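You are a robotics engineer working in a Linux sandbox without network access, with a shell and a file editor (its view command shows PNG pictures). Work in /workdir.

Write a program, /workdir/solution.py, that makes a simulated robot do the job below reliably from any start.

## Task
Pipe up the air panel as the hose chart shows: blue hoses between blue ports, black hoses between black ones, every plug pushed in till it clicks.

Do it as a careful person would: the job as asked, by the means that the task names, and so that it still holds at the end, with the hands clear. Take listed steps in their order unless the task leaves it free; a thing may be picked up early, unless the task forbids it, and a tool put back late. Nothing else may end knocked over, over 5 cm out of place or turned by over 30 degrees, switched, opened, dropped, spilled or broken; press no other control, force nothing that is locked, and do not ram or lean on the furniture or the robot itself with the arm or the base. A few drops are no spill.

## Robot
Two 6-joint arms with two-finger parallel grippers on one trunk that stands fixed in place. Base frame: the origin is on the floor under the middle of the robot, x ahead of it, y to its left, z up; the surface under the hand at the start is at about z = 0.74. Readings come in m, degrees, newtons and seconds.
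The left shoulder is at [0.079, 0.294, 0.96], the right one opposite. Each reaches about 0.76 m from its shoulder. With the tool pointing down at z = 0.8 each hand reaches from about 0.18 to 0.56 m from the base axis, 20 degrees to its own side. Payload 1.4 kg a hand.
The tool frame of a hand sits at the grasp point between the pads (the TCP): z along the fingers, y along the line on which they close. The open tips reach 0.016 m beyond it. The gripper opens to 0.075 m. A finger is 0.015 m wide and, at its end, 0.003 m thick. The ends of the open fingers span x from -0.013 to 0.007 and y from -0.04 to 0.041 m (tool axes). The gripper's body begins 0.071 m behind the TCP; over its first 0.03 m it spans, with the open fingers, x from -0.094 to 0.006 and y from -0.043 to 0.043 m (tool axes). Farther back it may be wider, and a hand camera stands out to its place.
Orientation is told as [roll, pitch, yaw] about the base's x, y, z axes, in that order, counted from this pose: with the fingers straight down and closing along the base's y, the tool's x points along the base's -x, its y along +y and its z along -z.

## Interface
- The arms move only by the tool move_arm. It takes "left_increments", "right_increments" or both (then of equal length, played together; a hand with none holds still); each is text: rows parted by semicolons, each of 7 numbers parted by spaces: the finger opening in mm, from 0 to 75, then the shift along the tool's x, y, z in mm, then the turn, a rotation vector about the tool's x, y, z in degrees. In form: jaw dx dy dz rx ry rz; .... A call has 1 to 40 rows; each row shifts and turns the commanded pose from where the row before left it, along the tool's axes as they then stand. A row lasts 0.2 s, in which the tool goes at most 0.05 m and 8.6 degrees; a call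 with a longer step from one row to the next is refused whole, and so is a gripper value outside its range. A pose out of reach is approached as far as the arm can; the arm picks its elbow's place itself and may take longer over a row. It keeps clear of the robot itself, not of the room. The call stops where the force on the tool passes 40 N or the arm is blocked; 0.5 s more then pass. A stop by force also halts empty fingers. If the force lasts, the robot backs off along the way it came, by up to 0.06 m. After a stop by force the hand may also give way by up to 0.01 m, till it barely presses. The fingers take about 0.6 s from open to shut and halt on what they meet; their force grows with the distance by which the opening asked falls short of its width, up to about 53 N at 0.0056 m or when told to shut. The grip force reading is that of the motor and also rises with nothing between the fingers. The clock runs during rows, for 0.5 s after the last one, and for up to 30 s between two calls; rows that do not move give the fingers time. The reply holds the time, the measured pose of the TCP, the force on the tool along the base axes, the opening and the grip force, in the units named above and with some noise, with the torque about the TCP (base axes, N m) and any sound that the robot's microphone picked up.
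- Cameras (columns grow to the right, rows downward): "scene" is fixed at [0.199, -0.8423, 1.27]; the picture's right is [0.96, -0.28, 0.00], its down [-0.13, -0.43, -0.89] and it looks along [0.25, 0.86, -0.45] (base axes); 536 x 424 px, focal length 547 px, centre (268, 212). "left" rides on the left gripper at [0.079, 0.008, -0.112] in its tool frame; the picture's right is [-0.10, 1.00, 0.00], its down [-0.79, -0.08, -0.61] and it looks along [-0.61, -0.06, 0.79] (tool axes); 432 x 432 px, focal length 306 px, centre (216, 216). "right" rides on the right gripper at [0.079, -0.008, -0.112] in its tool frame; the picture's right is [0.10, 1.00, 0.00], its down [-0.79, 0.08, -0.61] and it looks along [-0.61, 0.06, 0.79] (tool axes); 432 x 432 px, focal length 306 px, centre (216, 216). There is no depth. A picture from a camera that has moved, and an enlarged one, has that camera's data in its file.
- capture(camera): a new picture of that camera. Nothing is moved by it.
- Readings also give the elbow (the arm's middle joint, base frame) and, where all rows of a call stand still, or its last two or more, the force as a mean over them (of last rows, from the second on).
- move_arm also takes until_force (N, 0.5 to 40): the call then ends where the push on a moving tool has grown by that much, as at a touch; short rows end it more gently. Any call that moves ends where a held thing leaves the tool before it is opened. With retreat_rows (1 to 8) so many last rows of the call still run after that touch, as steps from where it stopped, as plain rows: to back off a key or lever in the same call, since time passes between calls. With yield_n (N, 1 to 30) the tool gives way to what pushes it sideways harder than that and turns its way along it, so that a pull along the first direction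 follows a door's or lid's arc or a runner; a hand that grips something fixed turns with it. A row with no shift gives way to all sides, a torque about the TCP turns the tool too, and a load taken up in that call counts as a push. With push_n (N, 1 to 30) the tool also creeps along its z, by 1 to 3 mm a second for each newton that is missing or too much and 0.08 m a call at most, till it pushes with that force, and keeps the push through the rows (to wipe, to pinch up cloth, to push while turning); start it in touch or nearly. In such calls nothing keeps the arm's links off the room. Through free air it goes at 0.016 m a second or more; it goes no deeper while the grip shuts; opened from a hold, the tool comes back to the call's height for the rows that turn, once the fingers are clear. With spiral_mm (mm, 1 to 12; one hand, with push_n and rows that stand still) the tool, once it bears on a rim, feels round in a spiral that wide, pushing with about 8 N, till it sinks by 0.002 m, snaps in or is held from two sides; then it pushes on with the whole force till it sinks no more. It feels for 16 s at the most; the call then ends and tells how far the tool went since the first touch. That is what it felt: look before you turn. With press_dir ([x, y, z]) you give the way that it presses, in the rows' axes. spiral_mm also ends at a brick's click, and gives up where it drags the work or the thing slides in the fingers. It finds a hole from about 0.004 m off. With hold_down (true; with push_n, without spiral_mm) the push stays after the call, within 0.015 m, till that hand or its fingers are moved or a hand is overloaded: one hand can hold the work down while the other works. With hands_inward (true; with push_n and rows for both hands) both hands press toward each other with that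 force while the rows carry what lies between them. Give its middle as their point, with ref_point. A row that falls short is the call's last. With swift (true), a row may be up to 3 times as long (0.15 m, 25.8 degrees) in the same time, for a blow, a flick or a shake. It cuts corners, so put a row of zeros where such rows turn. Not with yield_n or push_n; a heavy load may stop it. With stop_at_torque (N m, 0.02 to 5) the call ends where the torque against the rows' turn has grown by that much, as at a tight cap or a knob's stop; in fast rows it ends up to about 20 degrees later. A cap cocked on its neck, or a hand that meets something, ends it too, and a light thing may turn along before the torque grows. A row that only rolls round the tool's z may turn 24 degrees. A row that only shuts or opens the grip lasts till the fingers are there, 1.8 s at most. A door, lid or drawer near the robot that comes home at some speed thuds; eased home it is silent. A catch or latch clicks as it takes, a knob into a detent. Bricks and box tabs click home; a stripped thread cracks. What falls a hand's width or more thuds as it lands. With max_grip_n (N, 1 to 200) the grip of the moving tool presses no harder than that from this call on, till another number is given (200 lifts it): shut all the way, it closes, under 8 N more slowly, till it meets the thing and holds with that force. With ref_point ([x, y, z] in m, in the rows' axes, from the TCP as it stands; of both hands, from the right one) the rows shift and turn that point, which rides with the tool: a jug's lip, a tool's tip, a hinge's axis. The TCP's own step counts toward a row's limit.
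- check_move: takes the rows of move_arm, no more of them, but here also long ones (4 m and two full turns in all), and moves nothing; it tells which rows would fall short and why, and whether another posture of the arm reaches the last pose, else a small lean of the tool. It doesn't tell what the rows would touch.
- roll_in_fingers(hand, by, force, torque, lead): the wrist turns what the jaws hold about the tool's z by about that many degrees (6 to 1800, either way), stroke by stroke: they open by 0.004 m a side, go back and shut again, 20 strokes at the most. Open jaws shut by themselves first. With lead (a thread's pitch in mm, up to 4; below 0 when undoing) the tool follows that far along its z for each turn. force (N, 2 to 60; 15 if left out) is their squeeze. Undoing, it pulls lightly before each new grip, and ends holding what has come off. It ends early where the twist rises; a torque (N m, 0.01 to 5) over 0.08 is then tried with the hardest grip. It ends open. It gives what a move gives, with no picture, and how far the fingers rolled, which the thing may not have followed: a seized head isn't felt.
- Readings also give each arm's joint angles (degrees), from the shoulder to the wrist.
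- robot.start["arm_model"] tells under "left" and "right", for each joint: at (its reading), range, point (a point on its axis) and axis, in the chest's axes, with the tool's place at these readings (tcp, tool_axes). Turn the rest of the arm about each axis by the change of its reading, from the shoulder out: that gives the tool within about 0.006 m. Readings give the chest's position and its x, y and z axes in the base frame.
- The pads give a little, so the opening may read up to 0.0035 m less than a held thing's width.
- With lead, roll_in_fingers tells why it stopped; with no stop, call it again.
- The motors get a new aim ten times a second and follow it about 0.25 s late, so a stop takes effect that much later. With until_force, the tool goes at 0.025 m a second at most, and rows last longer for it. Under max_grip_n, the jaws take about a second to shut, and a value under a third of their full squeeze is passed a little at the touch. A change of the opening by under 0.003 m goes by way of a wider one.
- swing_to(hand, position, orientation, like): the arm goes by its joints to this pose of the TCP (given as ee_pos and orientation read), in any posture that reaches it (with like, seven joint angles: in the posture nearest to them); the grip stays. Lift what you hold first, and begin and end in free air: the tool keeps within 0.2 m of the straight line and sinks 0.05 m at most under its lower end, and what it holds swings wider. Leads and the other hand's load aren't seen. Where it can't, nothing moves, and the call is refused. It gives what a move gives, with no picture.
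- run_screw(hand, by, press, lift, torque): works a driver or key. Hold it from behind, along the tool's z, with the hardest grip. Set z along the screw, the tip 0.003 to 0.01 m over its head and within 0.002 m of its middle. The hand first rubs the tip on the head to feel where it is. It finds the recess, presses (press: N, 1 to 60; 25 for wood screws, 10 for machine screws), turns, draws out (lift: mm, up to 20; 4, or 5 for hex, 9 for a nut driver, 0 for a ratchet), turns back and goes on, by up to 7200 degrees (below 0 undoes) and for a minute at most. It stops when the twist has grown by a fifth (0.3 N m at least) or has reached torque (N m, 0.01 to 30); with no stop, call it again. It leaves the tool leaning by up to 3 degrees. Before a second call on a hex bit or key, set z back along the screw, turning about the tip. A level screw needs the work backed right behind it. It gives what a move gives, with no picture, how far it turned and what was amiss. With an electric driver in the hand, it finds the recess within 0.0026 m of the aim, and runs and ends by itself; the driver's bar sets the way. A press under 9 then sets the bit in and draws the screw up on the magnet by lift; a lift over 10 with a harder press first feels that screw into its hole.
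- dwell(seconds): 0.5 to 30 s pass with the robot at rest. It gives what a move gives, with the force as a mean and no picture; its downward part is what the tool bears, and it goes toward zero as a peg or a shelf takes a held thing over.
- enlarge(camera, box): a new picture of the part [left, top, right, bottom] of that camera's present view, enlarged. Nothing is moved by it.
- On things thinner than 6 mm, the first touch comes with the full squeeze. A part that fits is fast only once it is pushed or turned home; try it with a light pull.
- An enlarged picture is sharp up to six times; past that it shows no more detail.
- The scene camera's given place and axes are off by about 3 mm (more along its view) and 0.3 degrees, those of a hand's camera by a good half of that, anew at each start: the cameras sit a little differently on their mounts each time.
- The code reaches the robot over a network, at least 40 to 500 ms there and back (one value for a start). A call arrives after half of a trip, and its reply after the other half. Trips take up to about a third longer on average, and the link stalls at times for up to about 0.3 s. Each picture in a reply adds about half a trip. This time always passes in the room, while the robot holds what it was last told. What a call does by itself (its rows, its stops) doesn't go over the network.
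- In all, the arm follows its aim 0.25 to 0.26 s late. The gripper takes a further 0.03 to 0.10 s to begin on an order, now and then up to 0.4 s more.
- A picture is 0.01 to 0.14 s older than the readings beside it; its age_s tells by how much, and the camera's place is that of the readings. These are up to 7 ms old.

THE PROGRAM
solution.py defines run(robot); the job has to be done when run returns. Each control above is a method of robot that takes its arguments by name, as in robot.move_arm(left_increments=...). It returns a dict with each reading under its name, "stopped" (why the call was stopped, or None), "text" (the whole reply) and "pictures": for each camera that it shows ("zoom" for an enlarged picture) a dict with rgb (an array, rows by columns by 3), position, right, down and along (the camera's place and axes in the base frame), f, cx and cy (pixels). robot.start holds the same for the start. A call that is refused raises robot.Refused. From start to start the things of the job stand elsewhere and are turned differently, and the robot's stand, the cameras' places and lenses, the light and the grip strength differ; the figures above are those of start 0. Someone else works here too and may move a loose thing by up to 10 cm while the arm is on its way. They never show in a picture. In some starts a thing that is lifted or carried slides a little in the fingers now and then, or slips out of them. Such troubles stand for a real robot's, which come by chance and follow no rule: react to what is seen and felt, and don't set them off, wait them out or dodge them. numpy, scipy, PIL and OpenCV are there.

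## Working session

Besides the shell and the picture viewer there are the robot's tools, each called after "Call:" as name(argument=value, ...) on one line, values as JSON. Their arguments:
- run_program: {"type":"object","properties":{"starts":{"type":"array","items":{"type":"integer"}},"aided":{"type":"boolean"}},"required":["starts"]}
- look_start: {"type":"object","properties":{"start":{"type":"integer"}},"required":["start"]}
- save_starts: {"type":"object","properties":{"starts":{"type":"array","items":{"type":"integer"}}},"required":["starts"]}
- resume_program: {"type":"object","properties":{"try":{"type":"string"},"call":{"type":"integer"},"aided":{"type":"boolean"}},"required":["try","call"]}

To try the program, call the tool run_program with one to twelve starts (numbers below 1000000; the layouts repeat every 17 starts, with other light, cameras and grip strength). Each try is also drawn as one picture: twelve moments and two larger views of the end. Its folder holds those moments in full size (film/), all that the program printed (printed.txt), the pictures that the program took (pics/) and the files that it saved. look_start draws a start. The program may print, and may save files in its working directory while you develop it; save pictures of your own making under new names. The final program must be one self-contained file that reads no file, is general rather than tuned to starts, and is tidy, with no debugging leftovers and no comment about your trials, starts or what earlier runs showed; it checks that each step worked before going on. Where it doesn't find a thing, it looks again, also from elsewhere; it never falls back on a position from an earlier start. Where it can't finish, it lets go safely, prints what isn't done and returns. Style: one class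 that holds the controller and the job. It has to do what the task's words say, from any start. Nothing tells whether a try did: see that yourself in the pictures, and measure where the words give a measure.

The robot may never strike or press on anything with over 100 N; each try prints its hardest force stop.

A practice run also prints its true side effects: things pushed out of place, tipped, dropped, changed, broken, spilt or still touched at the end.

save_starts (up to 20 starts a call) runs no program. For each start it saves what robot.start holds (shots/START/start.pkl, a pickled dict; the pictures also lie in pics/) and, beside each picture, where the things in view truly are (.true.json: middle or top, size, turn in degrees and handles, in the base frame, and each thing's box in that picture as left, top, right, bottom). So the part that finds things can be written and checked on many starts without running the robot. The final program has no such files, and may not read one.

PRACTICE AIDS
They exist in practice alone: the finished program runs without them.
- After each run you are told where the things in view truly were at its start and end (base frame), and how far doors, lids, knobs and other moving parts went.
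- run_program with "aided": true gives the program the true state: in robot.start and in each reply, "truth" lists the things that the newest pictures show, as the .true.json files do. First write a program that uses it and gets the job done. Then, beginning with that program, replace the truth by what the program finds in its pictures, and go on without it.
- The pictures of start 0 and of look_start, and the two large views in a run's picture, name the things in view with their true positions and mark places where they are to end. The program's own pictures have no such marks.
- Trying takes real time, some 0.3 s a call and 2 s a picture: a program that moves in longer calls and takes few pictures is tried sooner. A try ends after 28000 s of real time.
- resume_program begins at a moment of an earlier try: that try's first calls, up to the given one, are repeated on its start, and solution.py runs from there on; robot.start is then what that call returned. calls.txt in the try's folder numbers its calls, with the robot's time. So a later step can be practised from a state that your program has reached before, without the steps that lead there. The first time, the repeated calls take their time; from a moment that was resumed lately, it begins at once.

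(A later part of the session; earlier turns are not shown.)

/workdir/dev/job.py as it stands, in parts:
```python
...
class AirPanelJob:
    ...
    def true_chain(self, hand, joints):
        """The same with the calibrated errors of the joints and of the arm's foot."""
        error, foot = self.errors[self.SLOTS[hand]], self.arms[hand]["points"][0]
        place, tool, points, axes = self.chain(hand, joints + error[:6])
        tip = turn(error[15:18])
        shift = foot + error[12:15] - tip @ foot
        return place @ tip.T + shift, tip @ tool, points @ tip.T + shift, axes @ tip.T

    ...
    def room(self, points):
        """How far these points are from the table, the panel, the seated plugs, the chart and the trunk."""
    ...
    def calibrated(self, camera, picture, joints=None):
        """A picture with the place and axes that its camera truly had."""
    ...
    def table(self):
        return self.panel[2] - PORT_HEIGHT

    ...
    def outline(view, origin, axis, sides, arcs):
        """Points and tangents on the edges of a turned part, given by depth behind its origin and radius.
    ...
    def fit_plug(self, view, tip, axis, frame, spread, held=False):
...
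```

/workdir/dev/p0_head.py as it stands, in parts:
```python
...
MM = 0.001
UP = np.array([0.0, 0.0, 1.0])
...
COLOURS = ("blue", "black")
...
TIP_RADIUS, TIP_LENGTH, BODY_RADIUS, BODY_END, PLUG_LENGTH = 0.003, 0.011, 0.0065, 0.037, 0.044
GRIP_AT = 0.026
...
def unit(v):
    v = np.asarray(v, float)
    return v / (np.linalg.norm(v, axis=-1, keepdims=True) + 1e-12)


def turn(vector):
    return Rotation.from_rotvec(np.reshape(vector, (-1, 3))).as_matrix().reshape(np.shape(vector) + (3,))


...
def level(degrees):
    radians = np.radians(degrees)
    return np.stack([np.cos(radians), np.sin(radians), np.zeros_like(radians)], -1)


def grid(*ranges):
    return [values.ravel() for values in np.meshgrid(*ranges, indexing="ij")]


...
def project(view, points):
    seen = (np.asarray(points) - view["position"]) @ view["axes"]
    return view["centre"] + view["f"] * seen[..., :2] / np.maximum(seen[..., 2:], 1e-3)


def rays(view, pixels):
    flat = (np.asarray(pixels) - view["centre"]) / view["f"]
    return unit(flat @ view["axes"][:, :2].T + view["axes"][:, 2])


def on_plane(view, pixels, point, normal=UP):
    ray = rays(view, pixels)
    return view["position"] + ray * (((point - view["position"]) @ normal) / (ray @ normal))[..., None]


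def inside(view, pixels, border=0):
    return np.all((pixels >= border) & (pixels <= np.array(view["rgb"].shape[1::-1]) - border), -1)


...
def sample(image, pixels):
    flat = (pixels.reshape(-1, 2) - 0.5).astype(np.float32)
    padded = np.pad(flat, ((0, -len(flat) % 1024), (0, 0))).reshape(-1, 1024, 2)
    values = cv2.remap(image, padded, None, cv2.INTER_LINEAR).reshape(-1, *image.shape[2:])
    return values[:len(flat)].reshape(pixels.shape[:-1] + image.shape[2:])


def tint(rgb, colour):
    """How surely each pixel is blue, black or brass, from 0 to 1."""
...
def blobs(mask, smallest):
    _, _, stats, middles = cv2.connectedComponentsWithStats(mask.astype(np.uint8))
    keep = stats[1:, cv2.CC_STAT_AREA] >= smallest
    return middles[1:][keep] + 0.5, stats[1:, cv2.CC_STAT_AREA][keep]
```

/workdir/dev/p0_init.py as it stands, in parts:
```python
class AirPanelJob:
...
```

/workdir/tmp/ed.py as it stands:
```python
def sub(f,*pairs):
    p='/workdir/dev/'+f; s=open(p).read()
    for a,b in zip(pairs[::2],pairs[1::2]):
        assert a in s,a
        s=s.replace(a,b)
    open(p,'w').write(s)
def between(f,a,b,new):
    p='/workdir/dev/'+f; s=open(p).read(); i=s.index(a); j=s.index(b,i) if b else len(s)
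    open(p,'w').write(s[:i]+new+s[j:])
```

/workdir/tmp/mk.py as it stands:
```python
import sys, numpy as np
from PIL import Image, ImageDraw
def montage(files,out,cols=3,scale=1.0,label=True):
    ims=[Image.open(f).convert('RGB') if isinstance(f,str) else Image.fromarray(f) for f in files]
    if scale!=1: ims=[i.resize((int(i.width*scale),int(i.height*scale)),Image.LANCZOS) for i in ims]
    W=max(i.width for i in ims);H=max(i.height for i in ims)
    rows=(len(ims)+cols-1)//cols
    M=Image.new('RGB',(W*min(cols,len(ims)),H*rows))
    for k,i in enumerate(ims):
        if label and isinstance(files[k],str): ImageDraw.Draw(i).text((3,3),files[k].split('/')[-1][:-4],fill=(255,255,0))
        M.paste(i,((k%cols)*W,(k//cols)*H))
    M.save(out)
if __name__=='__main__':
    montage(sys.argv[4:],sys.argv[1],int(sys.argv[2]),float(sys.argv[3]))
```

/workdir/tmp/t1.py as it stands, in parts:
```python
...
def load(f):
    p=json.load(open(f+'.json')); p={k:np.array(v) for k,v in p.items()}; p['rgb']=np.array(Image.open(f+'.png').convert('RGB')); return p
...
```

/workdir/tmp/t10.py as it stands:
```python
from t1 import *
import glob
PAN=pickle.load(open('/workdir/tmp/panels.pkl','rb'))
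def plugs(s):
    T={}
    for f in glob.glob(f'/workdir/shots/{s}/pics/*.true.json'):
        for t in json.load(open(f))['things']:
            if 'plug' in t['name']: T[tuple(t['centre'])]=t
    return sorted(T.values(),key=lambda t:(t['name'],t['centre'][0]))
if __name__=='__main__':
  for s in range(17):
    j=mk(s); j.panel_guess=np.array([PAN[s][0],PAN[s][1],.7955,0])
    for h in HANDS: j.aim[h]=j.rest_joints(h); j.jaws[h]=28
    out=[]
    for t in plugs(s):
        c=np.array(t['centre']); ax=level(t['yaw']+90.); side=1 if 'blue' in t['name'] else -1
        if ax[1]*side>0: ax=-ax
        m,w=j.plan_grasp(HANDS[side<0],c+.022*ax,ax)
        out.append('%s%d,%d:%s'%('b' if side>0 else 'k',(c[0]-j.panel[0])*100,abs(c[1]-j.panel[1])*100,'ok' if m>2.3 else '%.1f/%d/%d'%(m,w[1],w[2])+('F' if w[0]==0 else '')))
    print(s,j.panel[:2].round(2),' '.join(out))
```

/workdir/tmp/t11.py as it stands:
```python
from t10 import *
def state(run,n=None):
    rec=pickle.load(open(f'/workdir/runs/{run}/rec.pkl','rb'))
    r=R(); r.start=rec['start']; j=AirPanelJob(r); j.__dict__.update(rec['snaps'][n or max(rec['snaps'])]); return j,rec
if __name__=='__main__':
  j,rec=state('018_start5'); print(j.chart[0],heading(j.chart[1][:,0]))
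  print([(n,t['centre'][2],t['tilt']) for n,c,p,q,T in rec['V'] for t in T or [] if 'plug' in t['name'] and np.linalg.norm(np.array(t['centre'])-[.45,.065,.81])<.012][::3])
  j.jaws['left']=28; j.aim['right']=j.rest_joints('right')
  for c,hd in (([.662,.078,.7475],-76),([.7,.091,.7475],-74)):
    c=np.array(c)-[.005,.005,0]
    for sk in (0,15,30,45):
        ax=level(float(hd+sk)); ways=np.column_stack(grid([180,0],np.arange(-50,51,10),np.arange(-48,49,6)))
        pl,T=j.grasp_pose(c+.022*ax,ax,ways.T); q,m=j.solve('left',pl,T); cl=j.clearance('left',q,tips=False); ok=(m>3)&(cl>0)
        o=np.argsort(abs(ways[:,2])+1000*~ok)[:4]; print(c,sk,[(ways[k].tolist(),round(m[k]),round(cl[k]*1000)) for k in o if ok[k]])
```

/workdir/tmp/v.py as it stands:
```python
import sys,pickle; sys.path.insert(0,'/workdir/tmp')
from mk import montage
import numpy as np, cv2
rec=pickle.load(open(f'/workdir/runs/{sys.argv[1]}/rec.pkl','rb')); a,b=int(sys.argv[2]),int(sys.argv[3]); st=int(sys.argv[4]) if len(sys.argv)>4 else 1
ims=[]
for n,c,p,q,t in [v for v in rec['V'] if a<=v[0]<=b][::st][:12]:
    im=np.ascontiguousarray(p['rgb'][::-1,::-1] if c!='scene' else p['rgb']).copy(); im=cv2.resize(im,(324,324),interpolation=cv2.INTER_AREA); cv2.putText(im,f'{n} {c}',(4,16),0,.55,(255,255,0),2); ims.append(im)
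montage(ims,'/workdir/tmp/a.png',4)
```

View /workdir/tmp/a.png

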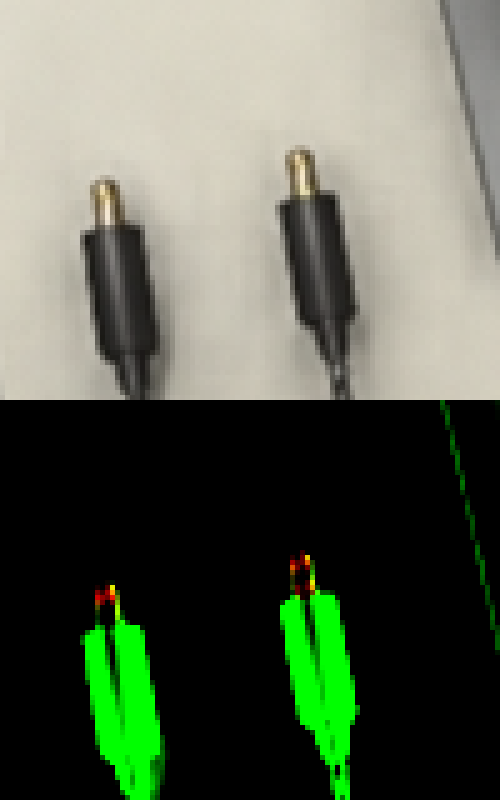

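```bash
cd /workdir/tmp; cat > e30.py <<'E'
import sys; sys.path.insert(0,'/workdir/tmp')
from ed import *
between('p3_vis.py','    @staticmethod\n    def plug_likeness','    def lying_plugs' if '    def lying_plugs' in open('/workdir/dev/p3_vis.py').read() else None,'') if 0 else None
E
cat ed.py; grep -n "def " ../dev/p3_vis.py | tail -6; grep -n "def " ../dev/p4_chart.py | head -4; cat ../dev/build.py; ls -la ../runs/01[6-9]*/rec.pkl
```

```text
def sub(f,*pairs):
    p='/workdir/dev/'+f; s=open(p).read()
    for a,b in zip(pairs[::2],pairs[1::2]):
        assert a in s,a
        s=s.replace(a,b)
    open(p,'w').write(s)
def between(f,a,b,new):
    p='/workdir/dev/'+f; s=open(p).read(); i=s.index(a); j=s.index(b,i) if b else len(s)
    open(p,'w').write(s[:i]+new+s[j:])
241:        def mean(image, depths, offsets):
251:    def find_plugs(self, view, colour, guesses, least=0.45):
271:    def lying_plugs(self, view, colour):
272:        def guesses(pixel):
279:    def plug_near(self, view, colour, tip, axis, reach, tilt, held=False):
283:        def guesses(pixel):
4:    def find_panel(self):
14:    def calibrate(self):
30:    def find_chart(self, view):
57:    def trace_line(ink, cylinder, valve):
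import glob
s=''.join(open(f).read() for f in sorted(glob.glob('/workdir/dev/p[0-9]*.py')))
open('/workdir/dev/job.py','w').write(s)
-rw-r--r-- 1 agent agent  1814118 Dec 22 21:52 ../runs/016_start0/rec.pkl
-rw-r--r-- 1 agent agent 57614664 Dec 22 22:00 ../runs/017_start0/rec.pkl
-rw-r--r-- 1 agent agent 66328784 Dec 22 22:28 ../runs/018_start0/rec.pkl
-rw-r--r-- 1 agent agent 79306779 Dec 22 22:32 ../runs/018_start2/rec.pkl
-rw-r--r-- 1 agent agent 86603124 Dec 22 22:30 ../runs/018_start5/rec.pkl
-rw-r--r-- 1 agent agent 72542399 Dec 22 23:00 ../runs/019_start0/rec.pkl
-rw-r--r-- 1 agent agent 71397795 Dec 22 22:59 ../runs/019_start2/rec.pkl
-rw-r--r-- 1 agent agent 65195204 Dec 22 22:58 ../runs/019_start5/rec.pkl
```

```bash
cd /workdir/tmp; cat > e30.py <<'E'
import sys; sys.path.insert(0,'/workdir/tmp')
from ed import *
between('p3_vis.py','    @staticmethod\n    def plug_likeness',None,'''    @staticmethod
    def best_plugs(view, colour, guesses, least, lying=False):
        """The best of each set of guessed tips and axes, where the picture's colours suit a plug; best first."""
        def mean(image, depths, offsets):
            depth, offset = (MM * values[:, None, None] for values in grid(depths, offsets))
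            return sample(image, project(view, tips - depth * axes + offset * across)).mean(0)

        brass, body, found = tint(view["rgb"], "brass"), tint(view["rgb"], colour), []
        at_tip, at_body = (2, 5, 8), (13, 18, 23, 28, 34)
        for tips, axes in guesses:
            across = unit(np.cross(axes, view["position"] - tips))
            inner = np.minimum(1.2 * mean(brass, at_tip, (-1.8, 0, 1.8)), 1)
            if lying:
                inner = 0.35 * inner + 0.65 * mean(body, (40, 43), (-1, 1)) * (1 - mean(body, (-2, *at_tip), (0,)))
            outer = mean(brass, (-2.5, 14), (0,)) + mean(brass, at_tip, (-4.5, 4.5)) + mean(body, (3, 7), (-5.5, 5.5))
            likeness = inner * mean(body, at_body, (-5, -2.5, 2.5, 5))
            likeness *= 1 - 0.25 * np.minimum(outer, 2) - (0.8 if lying else 0.4) * mean(body, at_body, (-8.5, 8.5))
            best = np.argmax(likeness)
            found.append((likeness[best], tips[best], axes[best]))
        plugs = []
        for likeness, tip, axis in sorted(found, key=lambda plug: -plug[0]):
            middles = [other - GRIP_AT * way for other, way in plugs]
            if likeness > least and all(np.linalg.norm(tip - GRIP_AT * axis - middle) > 0.01 for middle in middles):
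                plugs.append((tip, axis))
        return plugs

    def lying_plugs(self, view, colour):
        """The tips and axes of the plugs that a picture shows lying on the table."""
        plane = (self.table + BODY_RADIUS) * UP
        middle = on_plane(view, view["centre"], plane)
        x, y = np.meshgrid(*[np.arange(-0.3, 0.3, MM)] * 2)
        cells = middle + np.stack([x, y, 0 * x], -1)
        body = sample(tint(view["rgb"], colour), project(view, cells))
        thick = cv2.GaussianBlur(body, (0, 0), 5) - cv2.GaussianBlur(body, (0, 0), 12)
        peaks = (thick > 0.25) & (thick == cv2.dilate(thick, np.ones((9, 9))))
        seeds = cells[peaks][np.argsort(-thick[peaks])]
        seeds = seeds[self.room(seeds) > 0.004][:30]
        back, aside, way = grid(np.arange(0.018, 0.033, 0.0015), [-MM, 0, MM], np.arange(0, 360, 4))
        offsets = back[:, None] * level(way) + aside[:, None] * level(way + 90)
        return self.best_plugs(view, colour, ((seed + offsets, level(way)) for seed in seeds), 0.4, lying=True)

    def plug_near(self, view, colour, tip, axis, reach, tilt, held=False):
        """The tip and axis of a hanging or held plug within this reach and tilt of a guess, or None."""
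        middle, guesses = tip - axis * TIP_LENGTH / 2 - view["position"], []
        size = max(3, int(0.002 * view["f"] / 0.2) | 1)
        brass = cv2.morphologyEx((tint(view["rgb"], "brass") > 0.5) * np.uint8(1), cv2.MORPH_CLOSE, np.ones((size, size)))
        far, spin, aside = grid(np.linspace(-reach, reach, 9), np.radians(np.arange(-tilt, tilt + 1, 2)), [-MM, 0, MM])
        for ray in rays(view, blobs(brass, 8 * (view["f"] / 300) ** 2)):
            if np.linalg.norm(np.cross(ray, middle)) < reach:
                points = view["position"] + np.outer(ray @ middle + far, ray) + np.outer(aside, np.cross(ray, axis))
                axes = turn(np.outer(spin, ray)) @ axis
                guesses.append((points + axes * TIP_LENGTH / 2, axes))
        for rough_tip, rough_axis in self.best_plugs(view, colour, guesses[:25], 0.2 if held else 0.35):
            ray = unit(rough_tip - view["position"])
            across = unit(np.cross(rough_axis, ray))
            frame = np.column_stack([across, np.cross(ray, across), ray])
            spread = [0.002, 0.002, reach / 2, np.radians(tilt) / 4, 0, 0.05]
            if held:
                rough_tip = view["position"] + ray * (ray @ (tip - view["position"]))
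            found_tip, found_axis, share = self.fit_plug(view, rough_tip, rough_axis, frame, spread, held)
            if share > 0.4:
                return found_tip, found_axis
        return None

''')
between('p0_head.py','def blobs(',None,'''def blobs(mask, smallest):
    """The middles of a mask's patches, largest first."""
    _, _, stats, middles = cv2.connectedComponentsWithStats(mask.astype(np.uint8))
    areas = stats[1:, cv2.CC_STAT_AREA]
    return middles[1:][np.argsort(-areas)[:np.sum(areas >= smallest)]] + 0.5


''')
E
tail -25 ../dev/p3_vis.py | head -3; head -5 ../dev/p4_chart.py; tail -8 ../dev/p0_head.py; head -3 ../dev/p0_init.py; cp ../dev/job.py /workdir/tmp/job_old.py; python3 e30.py; python3 ../dev/build.py
cat > t21.py <<'E'
from t11 import *
import job_old
def ev(runs,verbose=False):
  for run in runs:
    j,rec=state(run); o=job_old.AirPanelJob(j.robot); o.__dict__.update(j.__dict__); res={'new':[0,0,0],'old':[0,0,0]}; tt=0; N=0; E=[]
    for n,c,p,q,T in rec['V']:
        if c=='scene' or not T or n<28: continue
        v=j.calibrated(c,p,q)
        if v['axes'][2,2]>-.6 or v['position'][2]>1.15: continue
        for col in COLOURS:
            tr=[np.array(t['centre'])-[.005,.005,0] for t in T if t['name']==col+' hose plug' and t['centre'][2]<.75]
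            vis=[t for t in tr if inside(v,project(v,t),.03*v['f']/.3) and (v['f']>400 or project(v,t)[1]<185)]
            for name,J in (('new',j),('old',o)):
                t0=time.time(); F=[a-.022*b for a,b in J.lying_plugs(v,col)]; 
                if name=='new': tt+=time.time()-t0; N+=1
                hit=sum(any(np.linalg.norm(f-t)<.014 for f in F) for t in vis); fp=[f for f in F if not any(np.linalg.norm(f-t)<.014 for t in tr)]
                res[name][0]+=hit; res[name][1]+=len(vis); res[name][2]+=len(fp)
                if name=='new' and (hit<len(vis) or fp): E.append((n,col[:3],len(vis)-hit,[f.round(2)[:2].tolist() for f in fp]))
    print(run,res,'%.2fs'%(tt/N),E)
if __name__=='__main__': ev(sys.argv[1:])
E
python3 t21.py 019_start5 019_start2 019_start0 018_start5
```

```text
        return self.find_plugs(view, colour, guesses)

    def plug_near(self, view, colour, tip, axis, reach, tilt, held=False):

    # ---------------------------------------------------------------- getting ready

    def find_panel(self):
        for camera in ("scene", *HANDS, "scene"):


def blobs(mask, smallest):
    _, _, stats, middles = cv2.connectedComponentsWithStats(mask.astype(np.uint8))
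    keep = stats[1:, cv2.CC_STAT_AREA] >= smallest
    return middles[1:][keep] + 0.5, stats[1:, cv2.CC_STAT_AREA][keep]


class AirPanelJob:
    # Where the calibrated errors lie in self.errors, after the four of the panel's pose.  An arm has
    # six for its joints, and a shift and a turn each for its camera and for its foot.
019_start5 {'new': [14, 14, 104], 'old': [14, 14, 23]} 0.06s [(30, 'bla', 0, [[0.56, -0.24], [0.6, -0.24], [0.37, -0.3], [0.3, -0.18], [0.53, -0.3]]), (32, 'bla', 0, [[0.46, -0.27]]), (41, 'bla', 0, [[0.51, -0.24], [0.48, -0.27], [0.52, -0.27]]), (96, 'bla', 0, [[0.27, 0.14], [0.37, 0.26], [0.52, 0.26]]), (98, 'bla', 0, [[0.32, 0.19]]), (102, 'bla', 0, [[0.32, 0.2]]), (107, 'blu', 0, [[0.35, 0.16], [0.35, 0.18]]), (107, 'bla', 0, [[0.34, 0.18], [0.37, 0.19]]), (168, 'bla', 0, [[0.56, -0.24], [0.6, -0.24], [0.37, -0.3], [0.52, -0.3], [0.3, -0.18], [0.34, -0.18]]), (170, 'bla', 0, [[0.56, -0.25]]), (174, 'bla', 0, [[0.56, -0.25], [0.53, -0.27]]), (180, 'bla', 0, [[0.56, -0.24], [0.54, -0.27], [0.58, -0.27]]), (230, 'bla', 0, [[0.27, 0.14], [0.37, 0.26], [0.52, 0.26]]), (232, 'bla', 0, [[0.45, 0.2], [0.39, 0.22]]), (240, 'blu', 0, [[0.43, 0.19]]), (240, 'bla', 0, [[0.42, 0.21], [0.44, 0.22]]), (296, 'bla', 0, [[0.37, -0.3], [0.53, -0.3], [0.34, -0.18]]), (298, 'bla', 0, [[0.55, -0.28], [0.67, -0.31], [0.42, -0.47]]), (300, 'bla', 0, [[0.42, -0.33], [0.26, -0.2]]), (302, 'bla', 0, [[0.68, -0.64], [0.46, -0.4], [0.59, -0.48]]), (304, 'bla', 0, [[0.6, -0.23], [0.75, -0.32], [0.45, -0.4]]), (306, 'bla', 0, [[0.64, 0.04], [0.27, 0.09]]), (308, 'bla', 0, [[0.39, -0.13]]), (314, 'bla', 0, [[0.37, -0.3], [0.53, -0.3], [0.3, -0.18]]), (316, 'bla', 0, [[0.55, -0.27], [0.67, -0.31], [0.42, -0.47]]), (318, 'bla', 0, [[0.43, -0.34], [0.26, -0.21]]), (320, 'bla',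 0, [[0.68, -0.64], [0.45, -0.4], [0.59, -0.47]]), (322, 'bla', 0, [[0.6, -0.23], [0.75, -0.32], [0.45, -0.4]]), (324, 'bla', 0, [[0.65, 0.04]]), (327, 'bla', 0, [[0.38, 0.1]]), (333, 'bla', 0, [[0.37, -0.3], [0.53, -0.3], [0.34, -0.18], [0.3, -0.18]]), (335, 'bla', 0, [[0.55, -0.27], [0.67, -0.31], [0.42, -0.47]]), (337, 'bla', 0, [[0.43, -0.33], [0.26, -0.2]]), (339, 'bla', 0, [[0.69, -0.64], [0.46, -0.4], [0.6, -0.48]]), (341, 'bla', 0, [[0.6, -0.23], [0.75, -0.32], [0.45, -0.4]]), (343, 'bla', 0, [[0.64, 0.04], [0.27, 0.09]]), (351, 'bla', 0, [[0.37, -0.3], [0.53, -0.3], [0.3, -0.18]]), (353, 'bla', 0, [[0.55, -0.27], [0.67, -0.31], [0.42, -0.47]]), (355, 'bla', 0, [[0.43, -0.33], [0.26, -0.2]]), (357, 'bla', 0, [[0.68, -0.64], [0.46, -0.4], [0.59, -0.47]]), (359, 'bla', 0, [[0.6, -0.23], [0.75, -0.32]]), (361, 'bla', 0, [[0.64, 0.04], [0.27, 0.09]]), (363, 'bla', 0, [[0.39, -0.13]])]
019_start2 {'new': [28, 28, 49], 'old': [28, 28, 14]} 0.06s [(30, 'bla', 0, [[0.53, -0.23], [0.57, -0.22], [0.53, -0.29], [0.38, -0.3], [0.27, -0.23]]), (41, 'bla', 0, [[0.39, -0.27], [0.41, -0.24]]), (91, 'bla', 0, [[0.28, 0.14], [0.28, 0.31], [0.38, 0.26], [0.53, 0.26], [0.67, 0.54]]), (100, 'blu', 0, [[0.47, 0.19], [0.47, 0.21]]), (100, 'bla', 0, [[0.46, 0.22], [0.49, 0.21]]), (157, 'bla', 0, [[0.53, -0.23], [0.57, -0.22], [0.37, -0.3], [0.53, -0.3], [0.27, -0.23]]), (159, 'bla', 0, [[0.53, -0.23]]), (161, 'bla', 0, [[0.53, -0.23]]), (168, 'bla', 0, [[0.53, -0.22], [0.51, -0.25], [0.54, -0.25]]), (219, 'bla', 0, [[0.28, 0.14], [0.37, 0.26], [0.53, 0.26], [0.66, 0.54]]), (221, 'bla', 0, [[0.54, 0.23]]), (230, 'blu', 0, [[0.58, 0.2]]), (230, 'bla', 0, [[0.56, 0.22], [0.59, 0.23]]), (306, 'bla', 0, [[0.37, -0.3], [0.53, -0.3], [0.28, -0.23]]), (315, 'bla', 0, [[0.45, -0.26], [0.44, -0.3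], [0.48, -0.29]]), (376, 'bla', 0, [[0.28, 0.14], [0.28, 0.31], [0.37, 0.26], [0.53, 0.26], [0.66, 0.54]]), (378, 'bla', 0, [[0.35, 0.22]]), (385, 'blu', 0, [[0.39, 0.19]]), (385, 'bla', 0, [[0.37, 0.21], [0.4, 0.22]])]
019_start0 {'new': [34, 34, 73], 'old': [30, 34, 24]} 0.06s [(30, 'bla', 0, [[0.6, -0.21], [0.57, -0.23], [0.37, -0.25], [0.53, -0.25]]), (34, 'bla', 0, [[0.42, -0.26]]), (40, 'bla', 0, [[0.46, -0.22], [0.44, -0.25], [0.47, -0.25]]), (87, 'bla', 0, [[0.37, 0.31], [0.53, 0.31], [0.27, 0.24]]), (98, 'blu', 0, [[0.38, 0.25]]), (98, 'bla', 0, [[0.37, 0.27]]), (152, 'bla', 0, [[0.6, -0.21], [0.57, -0.23], [0.37, -0.25], [0.27, -0.13], [0.53, -0.25]]), (163, 'bla', 0, [[0.31, -0.18], [0.29, -0.2], [0.32, -0.21], [0.27, -0.2]]), (209, 'bla', 0, [[0.37, 0.31], [0.53, 0.31], [0.27, 0.24]]), (211, 'bla', 0, [[0.56, 0.32]]), (213, 'bla', 0, [[0.62, 0.29], [0.63, 0.31]]), (220, 'blu', 0, [[0.59, 0.28]]), (220, 'bla', 0, [[0.58, 0.32], [0.63, 0.31]]), (227, 'blu', 0, [[0.42, 0.26]]), (227, 'bla', 0, [[0.37, 0.3], [0.53, 0.3]]), (229, 'bla', 0, [[0.58, 0.33], [0.64, 0.34]]), (236, 'blu', 0, [[0.63, 0.31]]), (236, 'bla', 0, [[0.6, 0.33], [0.64, 0.35]]), (290, 'bla', 0, [[0.6, -0.21], [0.57, -0.23], [0.37, -0.25], [0.53, -0.25], [0.28, -0.2]]), (292, 'bla', 0, [[0.57, -0.23], [0.6, -0.26]]), (295, 'bla', 0, [[0.57, -0.23], [0.6, -0.21]]), (302, 'bla', 0, [[0.57, -0.22], [0.55, -0.25], [0.59, -0.25]]), (351, 'bla', 0, [[0.37, 0.31], [0.52, 0.31], [0.27, 0.19]]), (353, 'bla', 0, [[0.55, 0.28], [0.67, 0.32], [0.69, 0.5], [0.45, 0.45]]), (355, 'bla', 0, [[0.53, 0.23]]), (358, 'bla', 0, [[0.47, 0.22], [0.49, 0.25], [0.5, 0.19]]), (363, 'blu', 0, [[0.49, 0.22], [0.47, 0.24]]), (363, 'bla', 0, [[0.48, 0.21], [0.5, 0.23], [0.56, 0.22]]), (370, 'bla', 0, [[0.37, 0.31], [0.53, 0.31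]]), (372, 'bla', 0, [[0.48, 0.26]]), (379, 'blu', 0, [[0.46, 0.26]]), (379, 'bla', 0, [[0.45, 0.28], [0.48, 0.28]])]
018_start5 {'new': [16, 16, 186], 'old': [16, 16, 15]} 0.06s [(30, 'bla', 0, [[0.6, -0.24], [0.56, -0.24], [0.3, -0.18], [0.37, -0.3], [0.53, -0.3]]), (32, 'bla', 0, [[0.43, -0.26]]), (35, 'bla', 0, [[0.46, -0.27]]), (40, 'bla', 0, [[0.47, -0.23], [0.44, -0.25], [0.48, -0.26]]), (99, 'bla', 0, [[0.37, 0.26], [0.53, 0.26], [0.67, 0.54]]), (111, 'blu', 0, [[0.47, 0.2]]), (111, 'bla', 0, [[0.45, 0.22], [0.48, 0.23]]), (162, 'bla', 0, [[0.56, -0.25], [0.6, -0.24], [0.34, -0.18], [0.37, -0.3], [0.3, -0.18], [0.53, -0.3]]), (164, 'bla', 0, [[0.56, -0.25], [0.59, -0.24]]), (168, 'bla', 0, [[0.56, -0.25]]), (175, 'bla', 0, [[0.56, -0.24], [0.55, -0.27], [0.6, -0.24]]), (230, 'bla', 0, [[0.27, 0.13], [0.37, 0.25], [0.53, 0.25], [0.66, 0.53]]), (235, 'bla', 0, [[0.32, 0.2]]), (240, 'blu', 0, [[0.36, 0.16]]), (240, 'bla', 0, [[0.34, 0.18], [0.37, 0.19]]), (320, 'bla', 0, [[0.37, -0.31], [0.53, -0.31], [0.34, -0.18]]), (322, 'bla', 0, [[0.55, -0.28], [0.67, -0.31], [0.42, -0.48]]), (324, 'bla', 0, [[0.43, -0.34], [0.26, -0.2]]), (326, 'bla', 0, [[0.68, -0.64], [0.46, -0.4], [0.6, -0.48]]), (328, 'bla', 0, [[0.6, -0.23], [0.75, -0.32], [0.5, -0.18], [0.45, -0.4]]), (330, 'bla', 0, [[0.29, -0.12], [0.27, 0.01]]), (332, 'bla', 0, [[0.37, -0.16], [0.31, -0.2]]), (336, 'bla', 0, [[0.31, -0.19]]), (341, 'bla', 0, [[0.34, -0.15], [0.32, -0.18], [0.36, -0.18]]), (396, 'bla', 0, [[0.37, 0.26], [0.53, 0.25], [0.66, 0.54]]), (398, 'bla', 0, [[0.79, 0.32], [0.78, 0.49], [0.79, 0.36], [0.54, 0.23], [0.68, 0.27], [0.42, 0.44], [0.71, 0.51]]), (400, 'bla', 0, [[0.43, 0.29], [0.27, 0.15], [0.55, 0.56]]), (402, 'bla', 0, [[0.46, 0.35], [0.59, 0.42], [0.56, 0.67], [0.66, 0.58]]), (404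, 'blu', 0, [[0.61, -0.02]]), (404, 'bla', 0, [[0.26, -0.06], [0.31, 0.11]]), (407, 'bla', 0, [[0.3, -0.19], [0.45, -0.18], [0.27, -0.05]]), (409, 'bla', 0, [[0.38, -0.29], [0.54, -0.29]]), (411, 'bla', 0, [[0.55, -0.27], [0.66, -0.31], [0.41, -0.47]]), (413, 'bla', 0, [[0.45, -0.39], [0.58, -0.47], [0.66, -0.64]]), (418, 'bla', 0, [[0.27, 0.14], [0.37, 0.26], [0.52, 0.26], [0.66, 0.54]]), (420, 'bla', 0, [[0.79, 0.32], [0.78, 0.49], [0.54, 0.24], [0.79, 0.37], [0.68, 0.28], [0.41, 0.44], [0.71, 0.51]]), (422, 'bla', 0, [[0.43, 0.29], [0.18, 0.16], [0.27, 0.15], [0.55, 0.56]]), (424, 'bla', 0, [[0.46, 0.35], [0.59, 0.43], [0.66, 0.58], [0.56, 0.67]]), (426, 'bla', 0, [[0.27, -0.06], [0.3, 0.11]]), (429, 'bla', 0, [[0.3, -0.19], [0.44, -0.19], [0.27, -0.05]]), (431, 'bla', 0, [[0.38, -0.3], [0.53, -0.3]]), (433, 'bla', 0, [[0.55, -0.27], [0.67, -0.3], [0.42, -0.47]]), (435, 'bla', 0, [[0.46, -0.39], [0.59, -0.47], [0.67, -0.64]]), (440, 'bla', 0, [[0.27, 0.14], [0.37, 0.26], [0.52, 0.26]]), (442, 'bla', 0, [[0.79, 0.32], [0.78, 0.49], [0.54, 0.24], [0.68, 0.27], [0.79, 0.36], [0.71, 0.51], [0.41, 0.45]]), (444, 'bla', 0, [[0.43, 0.29], [0.27, 0.15], [0.18, 0.15], [0.55, 0.56]]), (446, 'bla', 0, [[0.46, 0.36], [0.59, 0.43], [0.66, 0.58], [0.56, 0.67]]), (448, 'bla', 0, [[0.27, -0.06], [0.3, 0.11]]), (451, 'bla', 0, [[0.44, -0.19], [0.3, -0.19], [0.27, -0.05]]), (453, 'bla', 0, [[0.38, -0.3], [0.53, -0.3]]), (455, 'bla', 0, [[0.55, -0.27], [0.67, -0.31], [0.42, -0.48]]), (457, 'bla', 0, [[0.45, -0.4], [0.58, -0.47], [0.66, -0.64]]), (462, 'bla', 0, [[0.27, 0.14], [0.37, 0.26], [0.53, 0.25], [0.66, 0.54]]), (464, 'bla', 0, [[0.79, 0.32], [0.78, 0.49], [0.53, 0.24], [0.68, 0.27], [0.41, 0.45], [0.71, 0.52], [0.79, 0.37]]), (466, 'bla', 0, [[0.43, 0.29], [0.27, 0.15], [0.18, 0.16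], [0.55, 0.56]]), (468, 'bla', 0, [[0.46, 0.35], [0.59, 0.43], [0.66, 0.58], [0.56, 0.67]]), (470, 'bla', 0, [[0.27, -0.06], [0.3, 0.11]]), (473, 'bla', 0, [[0.3, -0.19], [0.44, -0.19], [0.27, -0.05], [0.19, -0.06]]), (475, 'bla', 0, [[0.38, -0.3], [0.53, -0.3]]), (477, 'bla', 0, [[0.55, -0.28], [0.67, -0.31], [0.42, -0.47]]), (479, 'bla', 0, [[0.45, -0.39], [0.59, -0.47], [0.66, -0.64]])]
```

```bash
cd /workdir/tmp; cat > e31.py <<'E'
import sys; sys.path.insert(0,'/workdir/tmp')
from ed import *
between('p3_vis.py','            inner = np.minimum(1.2 * mean(brass','            best = np.argmax(likeness)','''            likeness = np.minimum(1.2 * mean(brass, at_tip, (-1.8, 0, 1.8)), 1)
            if lying:
                likeness = 0.35 * likeness + 0.65 * mean(body, (39, 42), (-1, 1)) * (1 - mean(body, (-2, *at_tip), (0,)))
                for side in (-1, 1):
                    likeness *= 1 - mean(body, (20, 30, 40, 46, 52), (9 * side, 13 * side))
            outer = mean(brass, (-2.5, 14), (0,)) + mean(brass, at_tip, (-4.5, 4.5)) + mean(body, (3, 7), (-5.5, 5.5))
            likeness *= mean(body, at_body, (-5, -2.5, 2.5, 5))
            likeness *= 1 - 0.25 * np.minimum(outer, 2) - 0.4 * mean(body, at_body, (-8.5, 8.5))
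''')
sub('p3_vis.py','''            if likeness > least and all(''','''            if likeness > least and all(''')
E
python3 e31.py; python3 ../dev/build.py
cat > t21.py <<'E'
from t11 import *
import job_old
from mk import montage
ims=[]
def ev(runs):
  for run in runs:
    j,rec=state(run); o=job_old.AirPanelJob(j.robot); o.__dict__.update(j.__dict__); res=[0,0,0,0]
    for n,c,p,q,T in rec['V']:
        if c=='scene' or n<28: continue
        v=j.calibrated(c,p,q)
        if v['axes'][2,2]>-.6 or v['position'][2]>1.15: continue
        for col in COLOURS:
            F=j.lying_plugs(v,col); O=[f for f in o.lying_plugs(v,col) if j.room(f[0]-.02*f[1])>.004]
            same=lambda f,L: any(np.linalg.norm(f[0]-g[0])<.006 for g in L)
            res[0]+=sum(same(f,O) for f in F)
            for tag,L,M in (('new',F,O),('old',O,F)):
                for f in L:
                    if not same(f,M):
                        res[1+(tag=='old')]+=1
                        x,y=np.meshgrid(np.arange(-40,40)*MM/1,np.arange(-40,80)*MM); 
                        im=sample(v['rgb'],project(v,f[0]-y[...,None]*f[1]+x[...,None]*np.cross(UP,f[1]))).astype(np.uint8)
                        cv2.putText(im,f'{tag[0]}{n}{col[2]}',(2,12),0,.45,(255,0,0),1); ims.append(im)
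    print(run,'both,newonly,oldonly',res[:3])
ev(sys.argv[1:]); montage(ims[:96],'a.png',16)
E
python3 t21.py 019_start5 019_start2 019_start0 018_start2
```

```text
019_start5 both,newonly,oldonly [25, 32, 7]
019_start2 both,newonly,oldonly [42, 13, 17]
019_start0 both,newonly,oldonly [52, 17, 15]
018_start2 both,newonly,oldonly [46, 9, 16]
```

View /workdir/tmp/a.png

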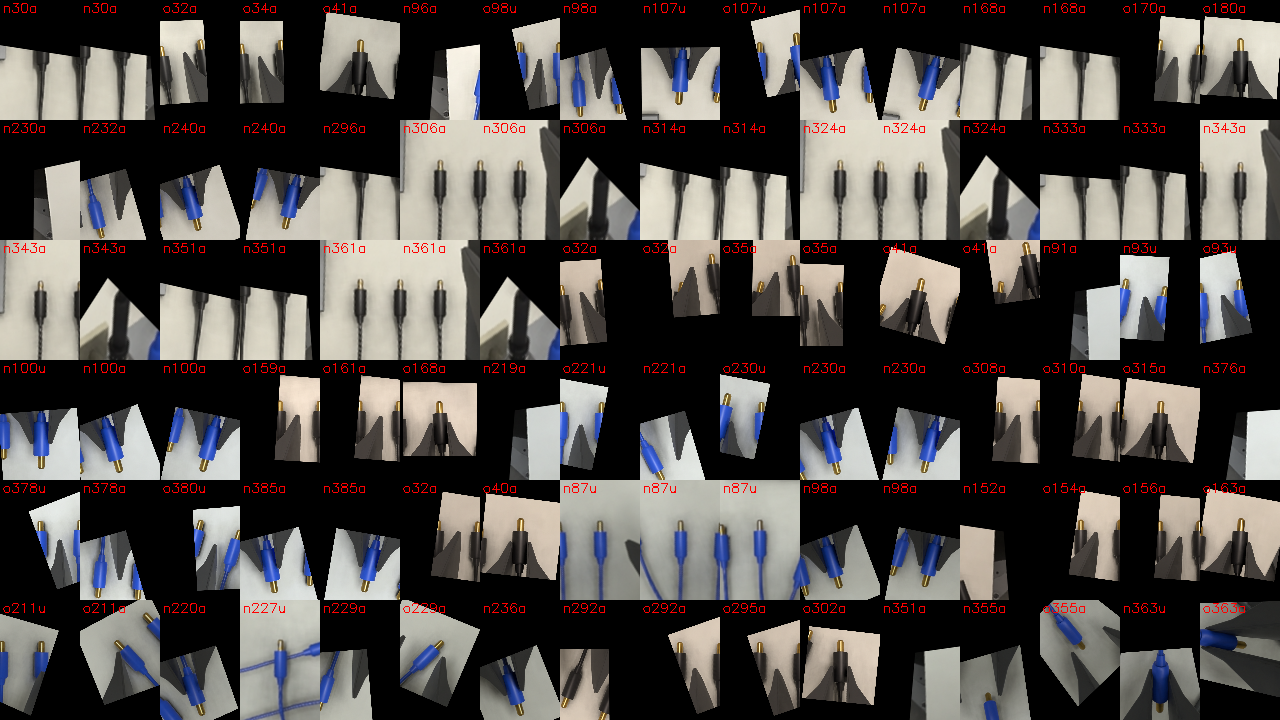

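```bash
cd /workdir/tmp; cat > e32.py <<'E'
import sys; sys.path.insert(0,'/workdir/tmp')
from ed import *
between('p3_vis.py','            if lying:\n','            outer = mean','''            if lying:
                shape = mean(body, (39, 42), (-1, 1)) * (1 - mean(body, (-2, *at_tip), (0,)))
                for side in (-1, 1):
                    shape *= 1 - mean(body, (20, 30, 40, 46, 52), (9 * side, 13 * side))
                likeness += 0.65 * (1 - likeness) * shape * inside(view, project(view, tips + 0.005 * axes))
''')
between('p3_vis.py','        middle = on_plane(view, view["centre"], plane)','    def plug_near','''        x, y = np.meshgrid(*[np.arange(-0.3, 0.3, MM)] * 2)
        cells = on_plane(view, view["centre"], plane) + np.stack([x, y, 0 * x], -1)
        body = sample(tint(view["rgb"], colour), project(view, cells))
        thick = cv2.GaussianBlur(body, (0, 0), 5) - cv2.GaussianBlur(body, (0, 0), 12)
        peaks = (thick > 0.25) & (thick == cv2.dilate(thick, np.ones((9, 9))))
        guesses = []
        for seeds, depths in ((cells[peaks][np.argsort(-thick[peaks])], np.arange(18, 33, 1.5)),
                              (on_plane(view, brass_spots(view), plane), (4, 5.5, 7))):
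            back, aside, way = grid(depths, (-1, 0, 1), np.arange(0, 360, 4))
            offsets = MM * (back[:, None] * level(way) + aside[:, None] * level(way + 90))
            guesses += [(seed + offsets, level(way)) for seed in seeds[self.room(seeds) > 0.002][:30]]
        return self.best_plugs(view, colour, guesses, 0.42, lying=True)

''')
between('p3_vis.py','        size = max(3, int(0.002','        far, spin, aside','')
sub('p3_vis.py','blobs(brass, 8 * (view["f"] / 300) ** 2)','brass_spots(view)')
between('p0_head.py','def blobs(',None,'''def brass_spots(view):
    """The pixels at the middles of a picture's brass patches, largest first."""
    size = max(3, int(view["f"] / 100) | 1)
    mask = cv2.morphologyEx((tint(view["rgb"], "brass") > 0.5) * np.uint8(1), cv2.MORPH_CLOSE, np.ones((size, size)))
    _, _, stats, middles = cv2.connectedComponentsWithStats(mask)
    areas = stats[1:, cv2.CC_STAT_AREA]
    return middles[1:][np.argsort(-areas)[:np.sum(areas >= 8 * (view["f"] / 300) ** 2)]] + 0.5


''')
E
python3 e32.py; python3 ../dev/build.py; sed -i 's/        for col in COLOURS:/        if any(a[0]<n<=a[0]+1 for a in [(0,)]): continue\n        for col in COLOURS:/' t21.py;  python3 t21.py 019_start5 019_start2 019_start0 018_start2
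```

```text
019_start5 both,newonly,oldonly [32, 8, 0]
019_start2 both,newonly,oldonly [59, 0, 0]
019_start0 both,newonly,oldonly [68, 12, 0]
018_start2 both,newonly,oldonly [61, 5, 1]
```

View /workdir/tmp/a.png

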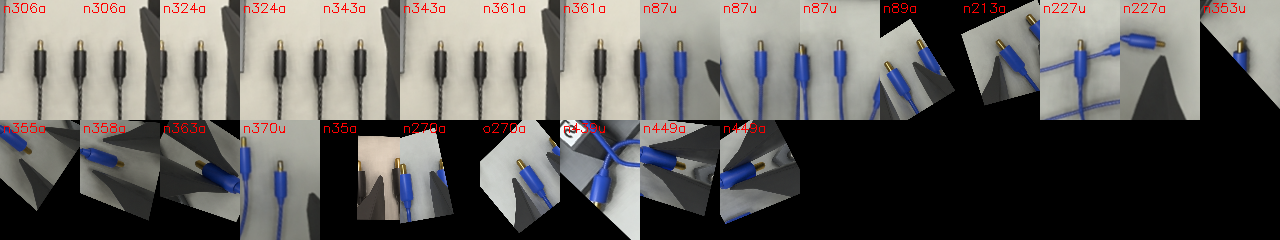

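```bash
cd /workdir; awk -F'[# ]' '$2>=205 && $2<=240 || $2>=288 && $2<=303 || $2>=349 && $2<=382' runs/019_start0/log.txt | cut -c1-190; grep -n "^21[5-9]\|^29[7-9]" runs/019_start0/calls.log | cut -c1-160
```

```text
#207 t384 STEP (2, 10) held [] seated [0, 1, 3, 8, 9, 11]
#209 t388  survey left [204  31 -16] c [0.584 0.284 0.748] err [-8.3 -1.1  1.9] tilt 90/90 head -124
#217 t398 LAG 18 ['step', 'pick', 'glide']
#218 t400 LAG 17 ['grip', 'grip', 'set_jaws']
#218 t400  grip left c [0.588 0.287 0.743] err [-6.2  7.4 -2.7] tilt 90/90 w 0.012
#220 t402   held left True tip [23.7  1.1 30.6] ang 23.4 side 3.2 out 29.2 off 7.7 c [0.588 0.284 0.765] err [-4.2 -0.1 -2.2] tilt 95/88
#220 t402 STEP (2, 10) held ['left'] seated [0, 1, 3, 8, 9, 11]
#225 t415  laid [0.43  0.273 0.808]
#225 t415 STEP (2, 10) held [] seated [0, 1, 3, 8, 9, 11]
#227 t417  survey left [164  38   0] c [0.619 0.32  0.748] err [-9.4 -0.   0.9] tilt 90/90 head -48
#234 t426  grip left c [0.622 0.323 0.746] err [-6.9  4.9  0.1] tilt 90/90 w 0.0115
#236 t428   held left True tip [18.2  0.2 34.6] ang 38.0 side -0.0 out 28.3 off 6.7 c [0.623 0.32  0.774] err [-5.5  1.1  0.3] tilt 90/91
#236 t428 STEP (2, 10) held ['left'] seated [0, 1, 3, 8, 9, 11]
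#236 t428  meeting [0.385 0.259 0.901] holder [0.391 0.311 1.263] yaw 15 bend 81
#288 t540 STEP (5, 7) held [] seated [0, 1, 2, 3, 8, 9, 10, 11]
#290 t545  survey right [156  38   0] c [ 0.566 -0.227  0.748] ax [-0.37  0.93  0.  ] head 112
#299 t555 LAG 18 ['step', 'pick', 'glide']
#300 t557 LAG 20 ['grip', 'grip', 'set_jaws']
#300 t557  grip right c [ 0.57  -0.23   0.746] ax [-0.4   0.92  0.  ] w 0.0112
#302 t559   held right True tip [20.1  1.5 35.2] ang 36.8 side 1.4 out 30.0 off 6.6 c [ 0.568 -0.227  0.767] ax [0.03 1.   0.01]
#302 t559 STEP (5, 7) held ['right'] seated [0, 1, 2, 3, 8, 9, 10, 11]
#302 t559  meeting [ 0.405 -0.201  0.901] holder [ 0.41  -0.251  1.263] yaw -15 bend 83
#349 t660 STEP (4, 6) held [] seated [0, 1, 2, 3, 5, 7, 8, 9, 10, 11]
#353 t668  survey left [0 0 0] c [0.47  0.238 0.748] err [-7.1 -1.6  0.9] tilt 90/90 head -32
#361 t682  grip left c [0.471 0.24  0.746] err [-6.2  0.6 -0.4] tilt 90/90 w 0.0115
#363 t684   held left True tip [-25.1  -0.8  10.1] ang 179.8 side 1.0 out 25.1 off 2.0 c [0.469 0.24  0.783] err [-5.8  0.2  0. ] tilt 90/89
#363 t684 STEP (4, 6) held ['left'] seated [0, 1, 2, 3, 5, 7, 8, 9, 10, 11]
#368 t696  laid [0.46  0.264 0.795]
#368 t696 STEP (4, 6) held [] seated [0, 1, 2, 3, 5, 7, 8, 9, 10, 11]
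#370 t704  survey left [180  38   0] c [0.458 0.261 0.748] err [-8.4 -1.1  0.9] tilt 90/88 head -96
#377 t713  grip left c [0.458 0.263 0.746] err [-8.2  1.7 -1.7] tilt 90/88 w 0.0117
#379 t715   held left True tip [16.8  0.4 34.6] ang 40.2 side 1.3 out 27.4 off 6.4 c [0.457 0.263 0.775] err [-8.  -1.4 -0.9] tilt 88/86
#379 t715 STEP (4, 6) held ['left'] seated [0, 1, 2, 3, 5, 7, 8, 9, 10, 11]
#379 t715  meeting [0.385 0.259 0.901] holder [0.407 0.309 1.256] yaw 0 bend 85
215:215 395.7 move_arm | l [0.589 0.296 0.76 ] lag [-0.7 -4.1  8.3] F [-10.7, -1.8, 6.7] w 34.6 
216:216 396.7 move_arm | l [0.589 0.296 0.76 ] lag [-1.7 -5.8  7.5] F [8.8, 4.0, 3.3] w 34.3 
217:217 398.4 move_arm | l [0.588 0.295 0.758] lag [-2.2 -6.2 16.9] F [-2.6, 2.8, 12.0] w 34.3 
218:218 400.2 move_arm | l [0.588 0.294 0.756] lag [-1.6 -7.1 15.3] F [-9.2, 1.4, 10.4] w 12.0 
219:219 402.3 move_arm | l [0.586 0.299 0.781] lag [-1.5 -2.6 -2.7] F [11.8, 4.7, -3.6] w 11.6 
297:297 552.8 move_arm | r [ 0.574 -0.241  0.763] lag [-0.3  2.5  5.2] F [-9.5, 3.2, 4.4] w 33.9 
298:298 553.8 move_arm | r [ 0.573 -0.239  0.763] lag [4.4 2.9 9.9] F [6.1, -3.0, 7.7] w 34.0 
299:299 555.3 move_arm | r [ 0.574 -0.24   0.761] lag [ 2.3  2.7 17.7] F [-7.1, 1.2, 17.4] w 33.4 
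```

```bash
cd /workdir; awk -F'[# ]' '$2>=250 && $2<=285' runs/019_start2/log.txt | cut -c1-190; python3 tmp/v.py 019_start0 209 236
```

```text
#251 t442   port (array([ 0.4487, -0.002 ,  0.7956]), array([1.6, 1.5, 0.1]))
#251 t442   held left True tip [18.8 -0.1 30.8] ang 38.6 side 0.5 out 26.4 off 2.9 c [ 0.446 -0.003  0.826] err [-2.8  1.6 -0.4] tilt 1/0
#253 t443   port (array([ 0.4487, -0.0019,  0.7954]), array([-0. ,  0.9, -0.1]))
#253 t443   held left True tip [22.3  0.  24.7] ang 37.6 side 1.1 out 25.4 off -3.5 c [ 0.442 -0.002  0.826] err [-10.1   1.7   0.8] tilt 1/1
#257 t446   port (array([ 0.449 , -0.0019,  0.7961]), array([0.3, 0.1, 0.7]))
#257 t446   held left True tip [18.6  0.1 32.3] ang 37.8 side 0.1 out 27.1 off 4.6 c [ 0.457 -0.002  0.823] err [-0.9  1.7 -0.3] tilt 1/1
#266 t462  pushed left False calls 9 gap [ 8.3 -0.7  4.9] 
#267 t462   held left True tip [18.3 -0.  32.5] ang 36.8 side 0.6 out 27.0 off 5.5 c [0.444 0.004 0.818] err [-1.6  0.5 -0.2] tilt 1/1
#271 t465   port (array([ 0.4488, -0.002 ,  0.7964]), array([-0.2,  2.5,  0.2]))
#271 t465   held left True tip [18.1  0.  33. ] ang 36.7 side 0.2 out 27.1 off 6.0 c [ 0.448 -0.005  0.837] err [ 0.4  0.9 -0.2] tilt 1/0
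#274 t467   port (array([ 0.4489, -0.0023,  0.7957]), array([ 0.1, -0.2, -0.7]))
#274 t467   held left True tip [18.8  0.1 31.8] ang 37.2 side 0.4 out 26.9 off 4.4 c [ 0.447 -0.002  0.826] err [-1.5  1.4 -0.7] tilt 1/1
#278 t474   !! move_arm None snap
#280 t476  pushed left True calls 6 gap [-0.5  0.6  8.4] true miss (ahead,left) [-1.4 -0.8] tilt 1
#284 t484   held right True tip [22.3  0.4 24.4] ang 30.9 side 0.1 out 25.5 off -0.8 c [ 0.526 -0.128  0.868] err [ 0.5 -2.3 -1.5] tilt 0/0
```

View /workdir/tmp/a.png

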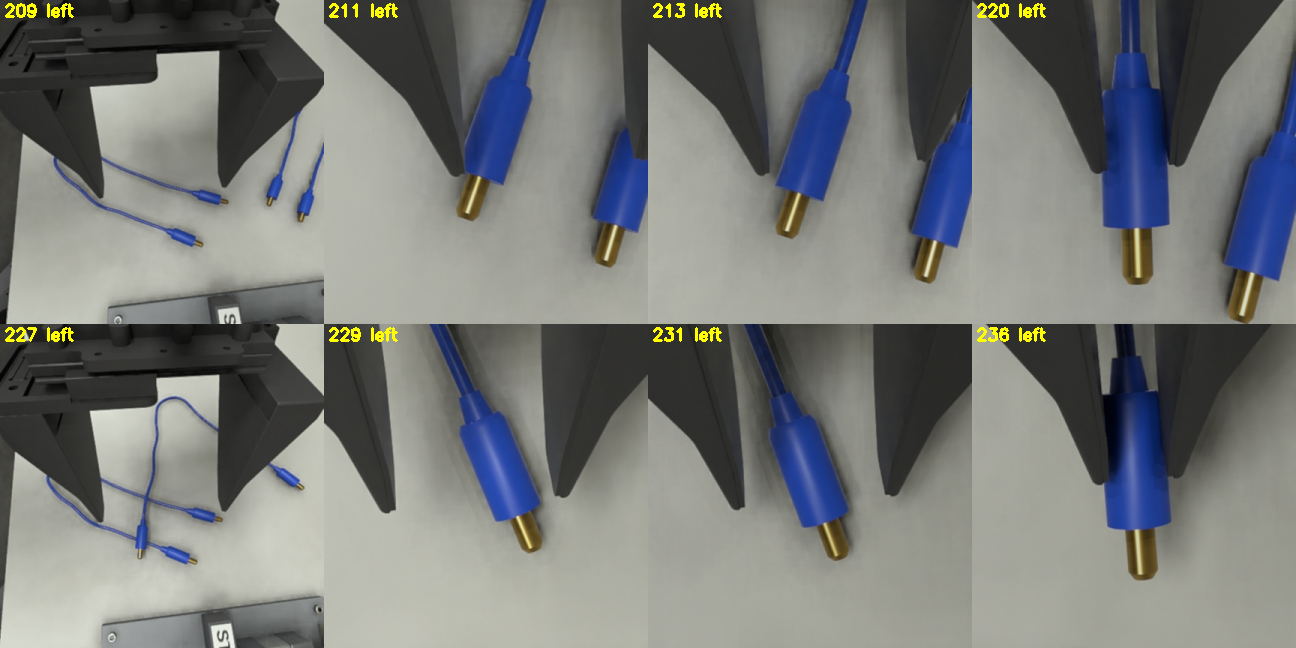

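```bash
cd /workdir/tmp; cat > t22.py <<'E'
from t11 import *
from mk import montage
def draw(j,v,tip,ax,col=(255,0,0),im=None,S=1):
    im=v['rgb'].astype(np.uint8).copy() if im is None else im
    shoulder = np.r_[-70:-34:7, 35:71:7]
    sh=([(np.linspace(0.0025, 0.0095, 8), TIP_RADIUS),(np.linspace(0.012, 0.0165, 7), BODY_RADIUS)],[(0, 0.0018, np.r_[-30:31:15], 1), (TIP_LENGTH, BODY_RADIUS, shoulder, 1),(BODY_END, 0.0058, np.r_[-72:-53:9, 54:73:9], -1)])
    for u in project(v,j.outline(v,tip,ax,*sh)[0]): cv2.circle(im,(int(u[0]),int(u[1])),1,col,-1)
    return im
if __name__=='__main__':
  j,rec=state('019_start2',max(k for k in pickle.load(open('/workdir/runs/019_start2/rec.pkl','rb'))['snaps'] if k<250)); ims=[]
  for n,c,p,q,T in rec['V']:
    if n in(251,253,257):
        v=j.calibrated(c,p,q); P,Rm=j.true_chain(c,q)[:2]
        # reading offset
        tip=P+Rm@np.array([18.8,0,30.8])*MM; ax=Rm@np.array([.78,0,.62])
        r=j.plug_near(v,'blue',tip,ax,.012,10,held=True); print(n,((r[0]-P)@Rm/MM).round(1))
        ims.append(draw(j,v,*r)[::-1,::-1].copy())
  montage(ims,'a.png',3)
E
python3 t22.py
```

```text
251 [18.9 -0.3 30.4]
253 [21.9  0.4 25.9]
257 [18.4  0.3 32.6]
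```

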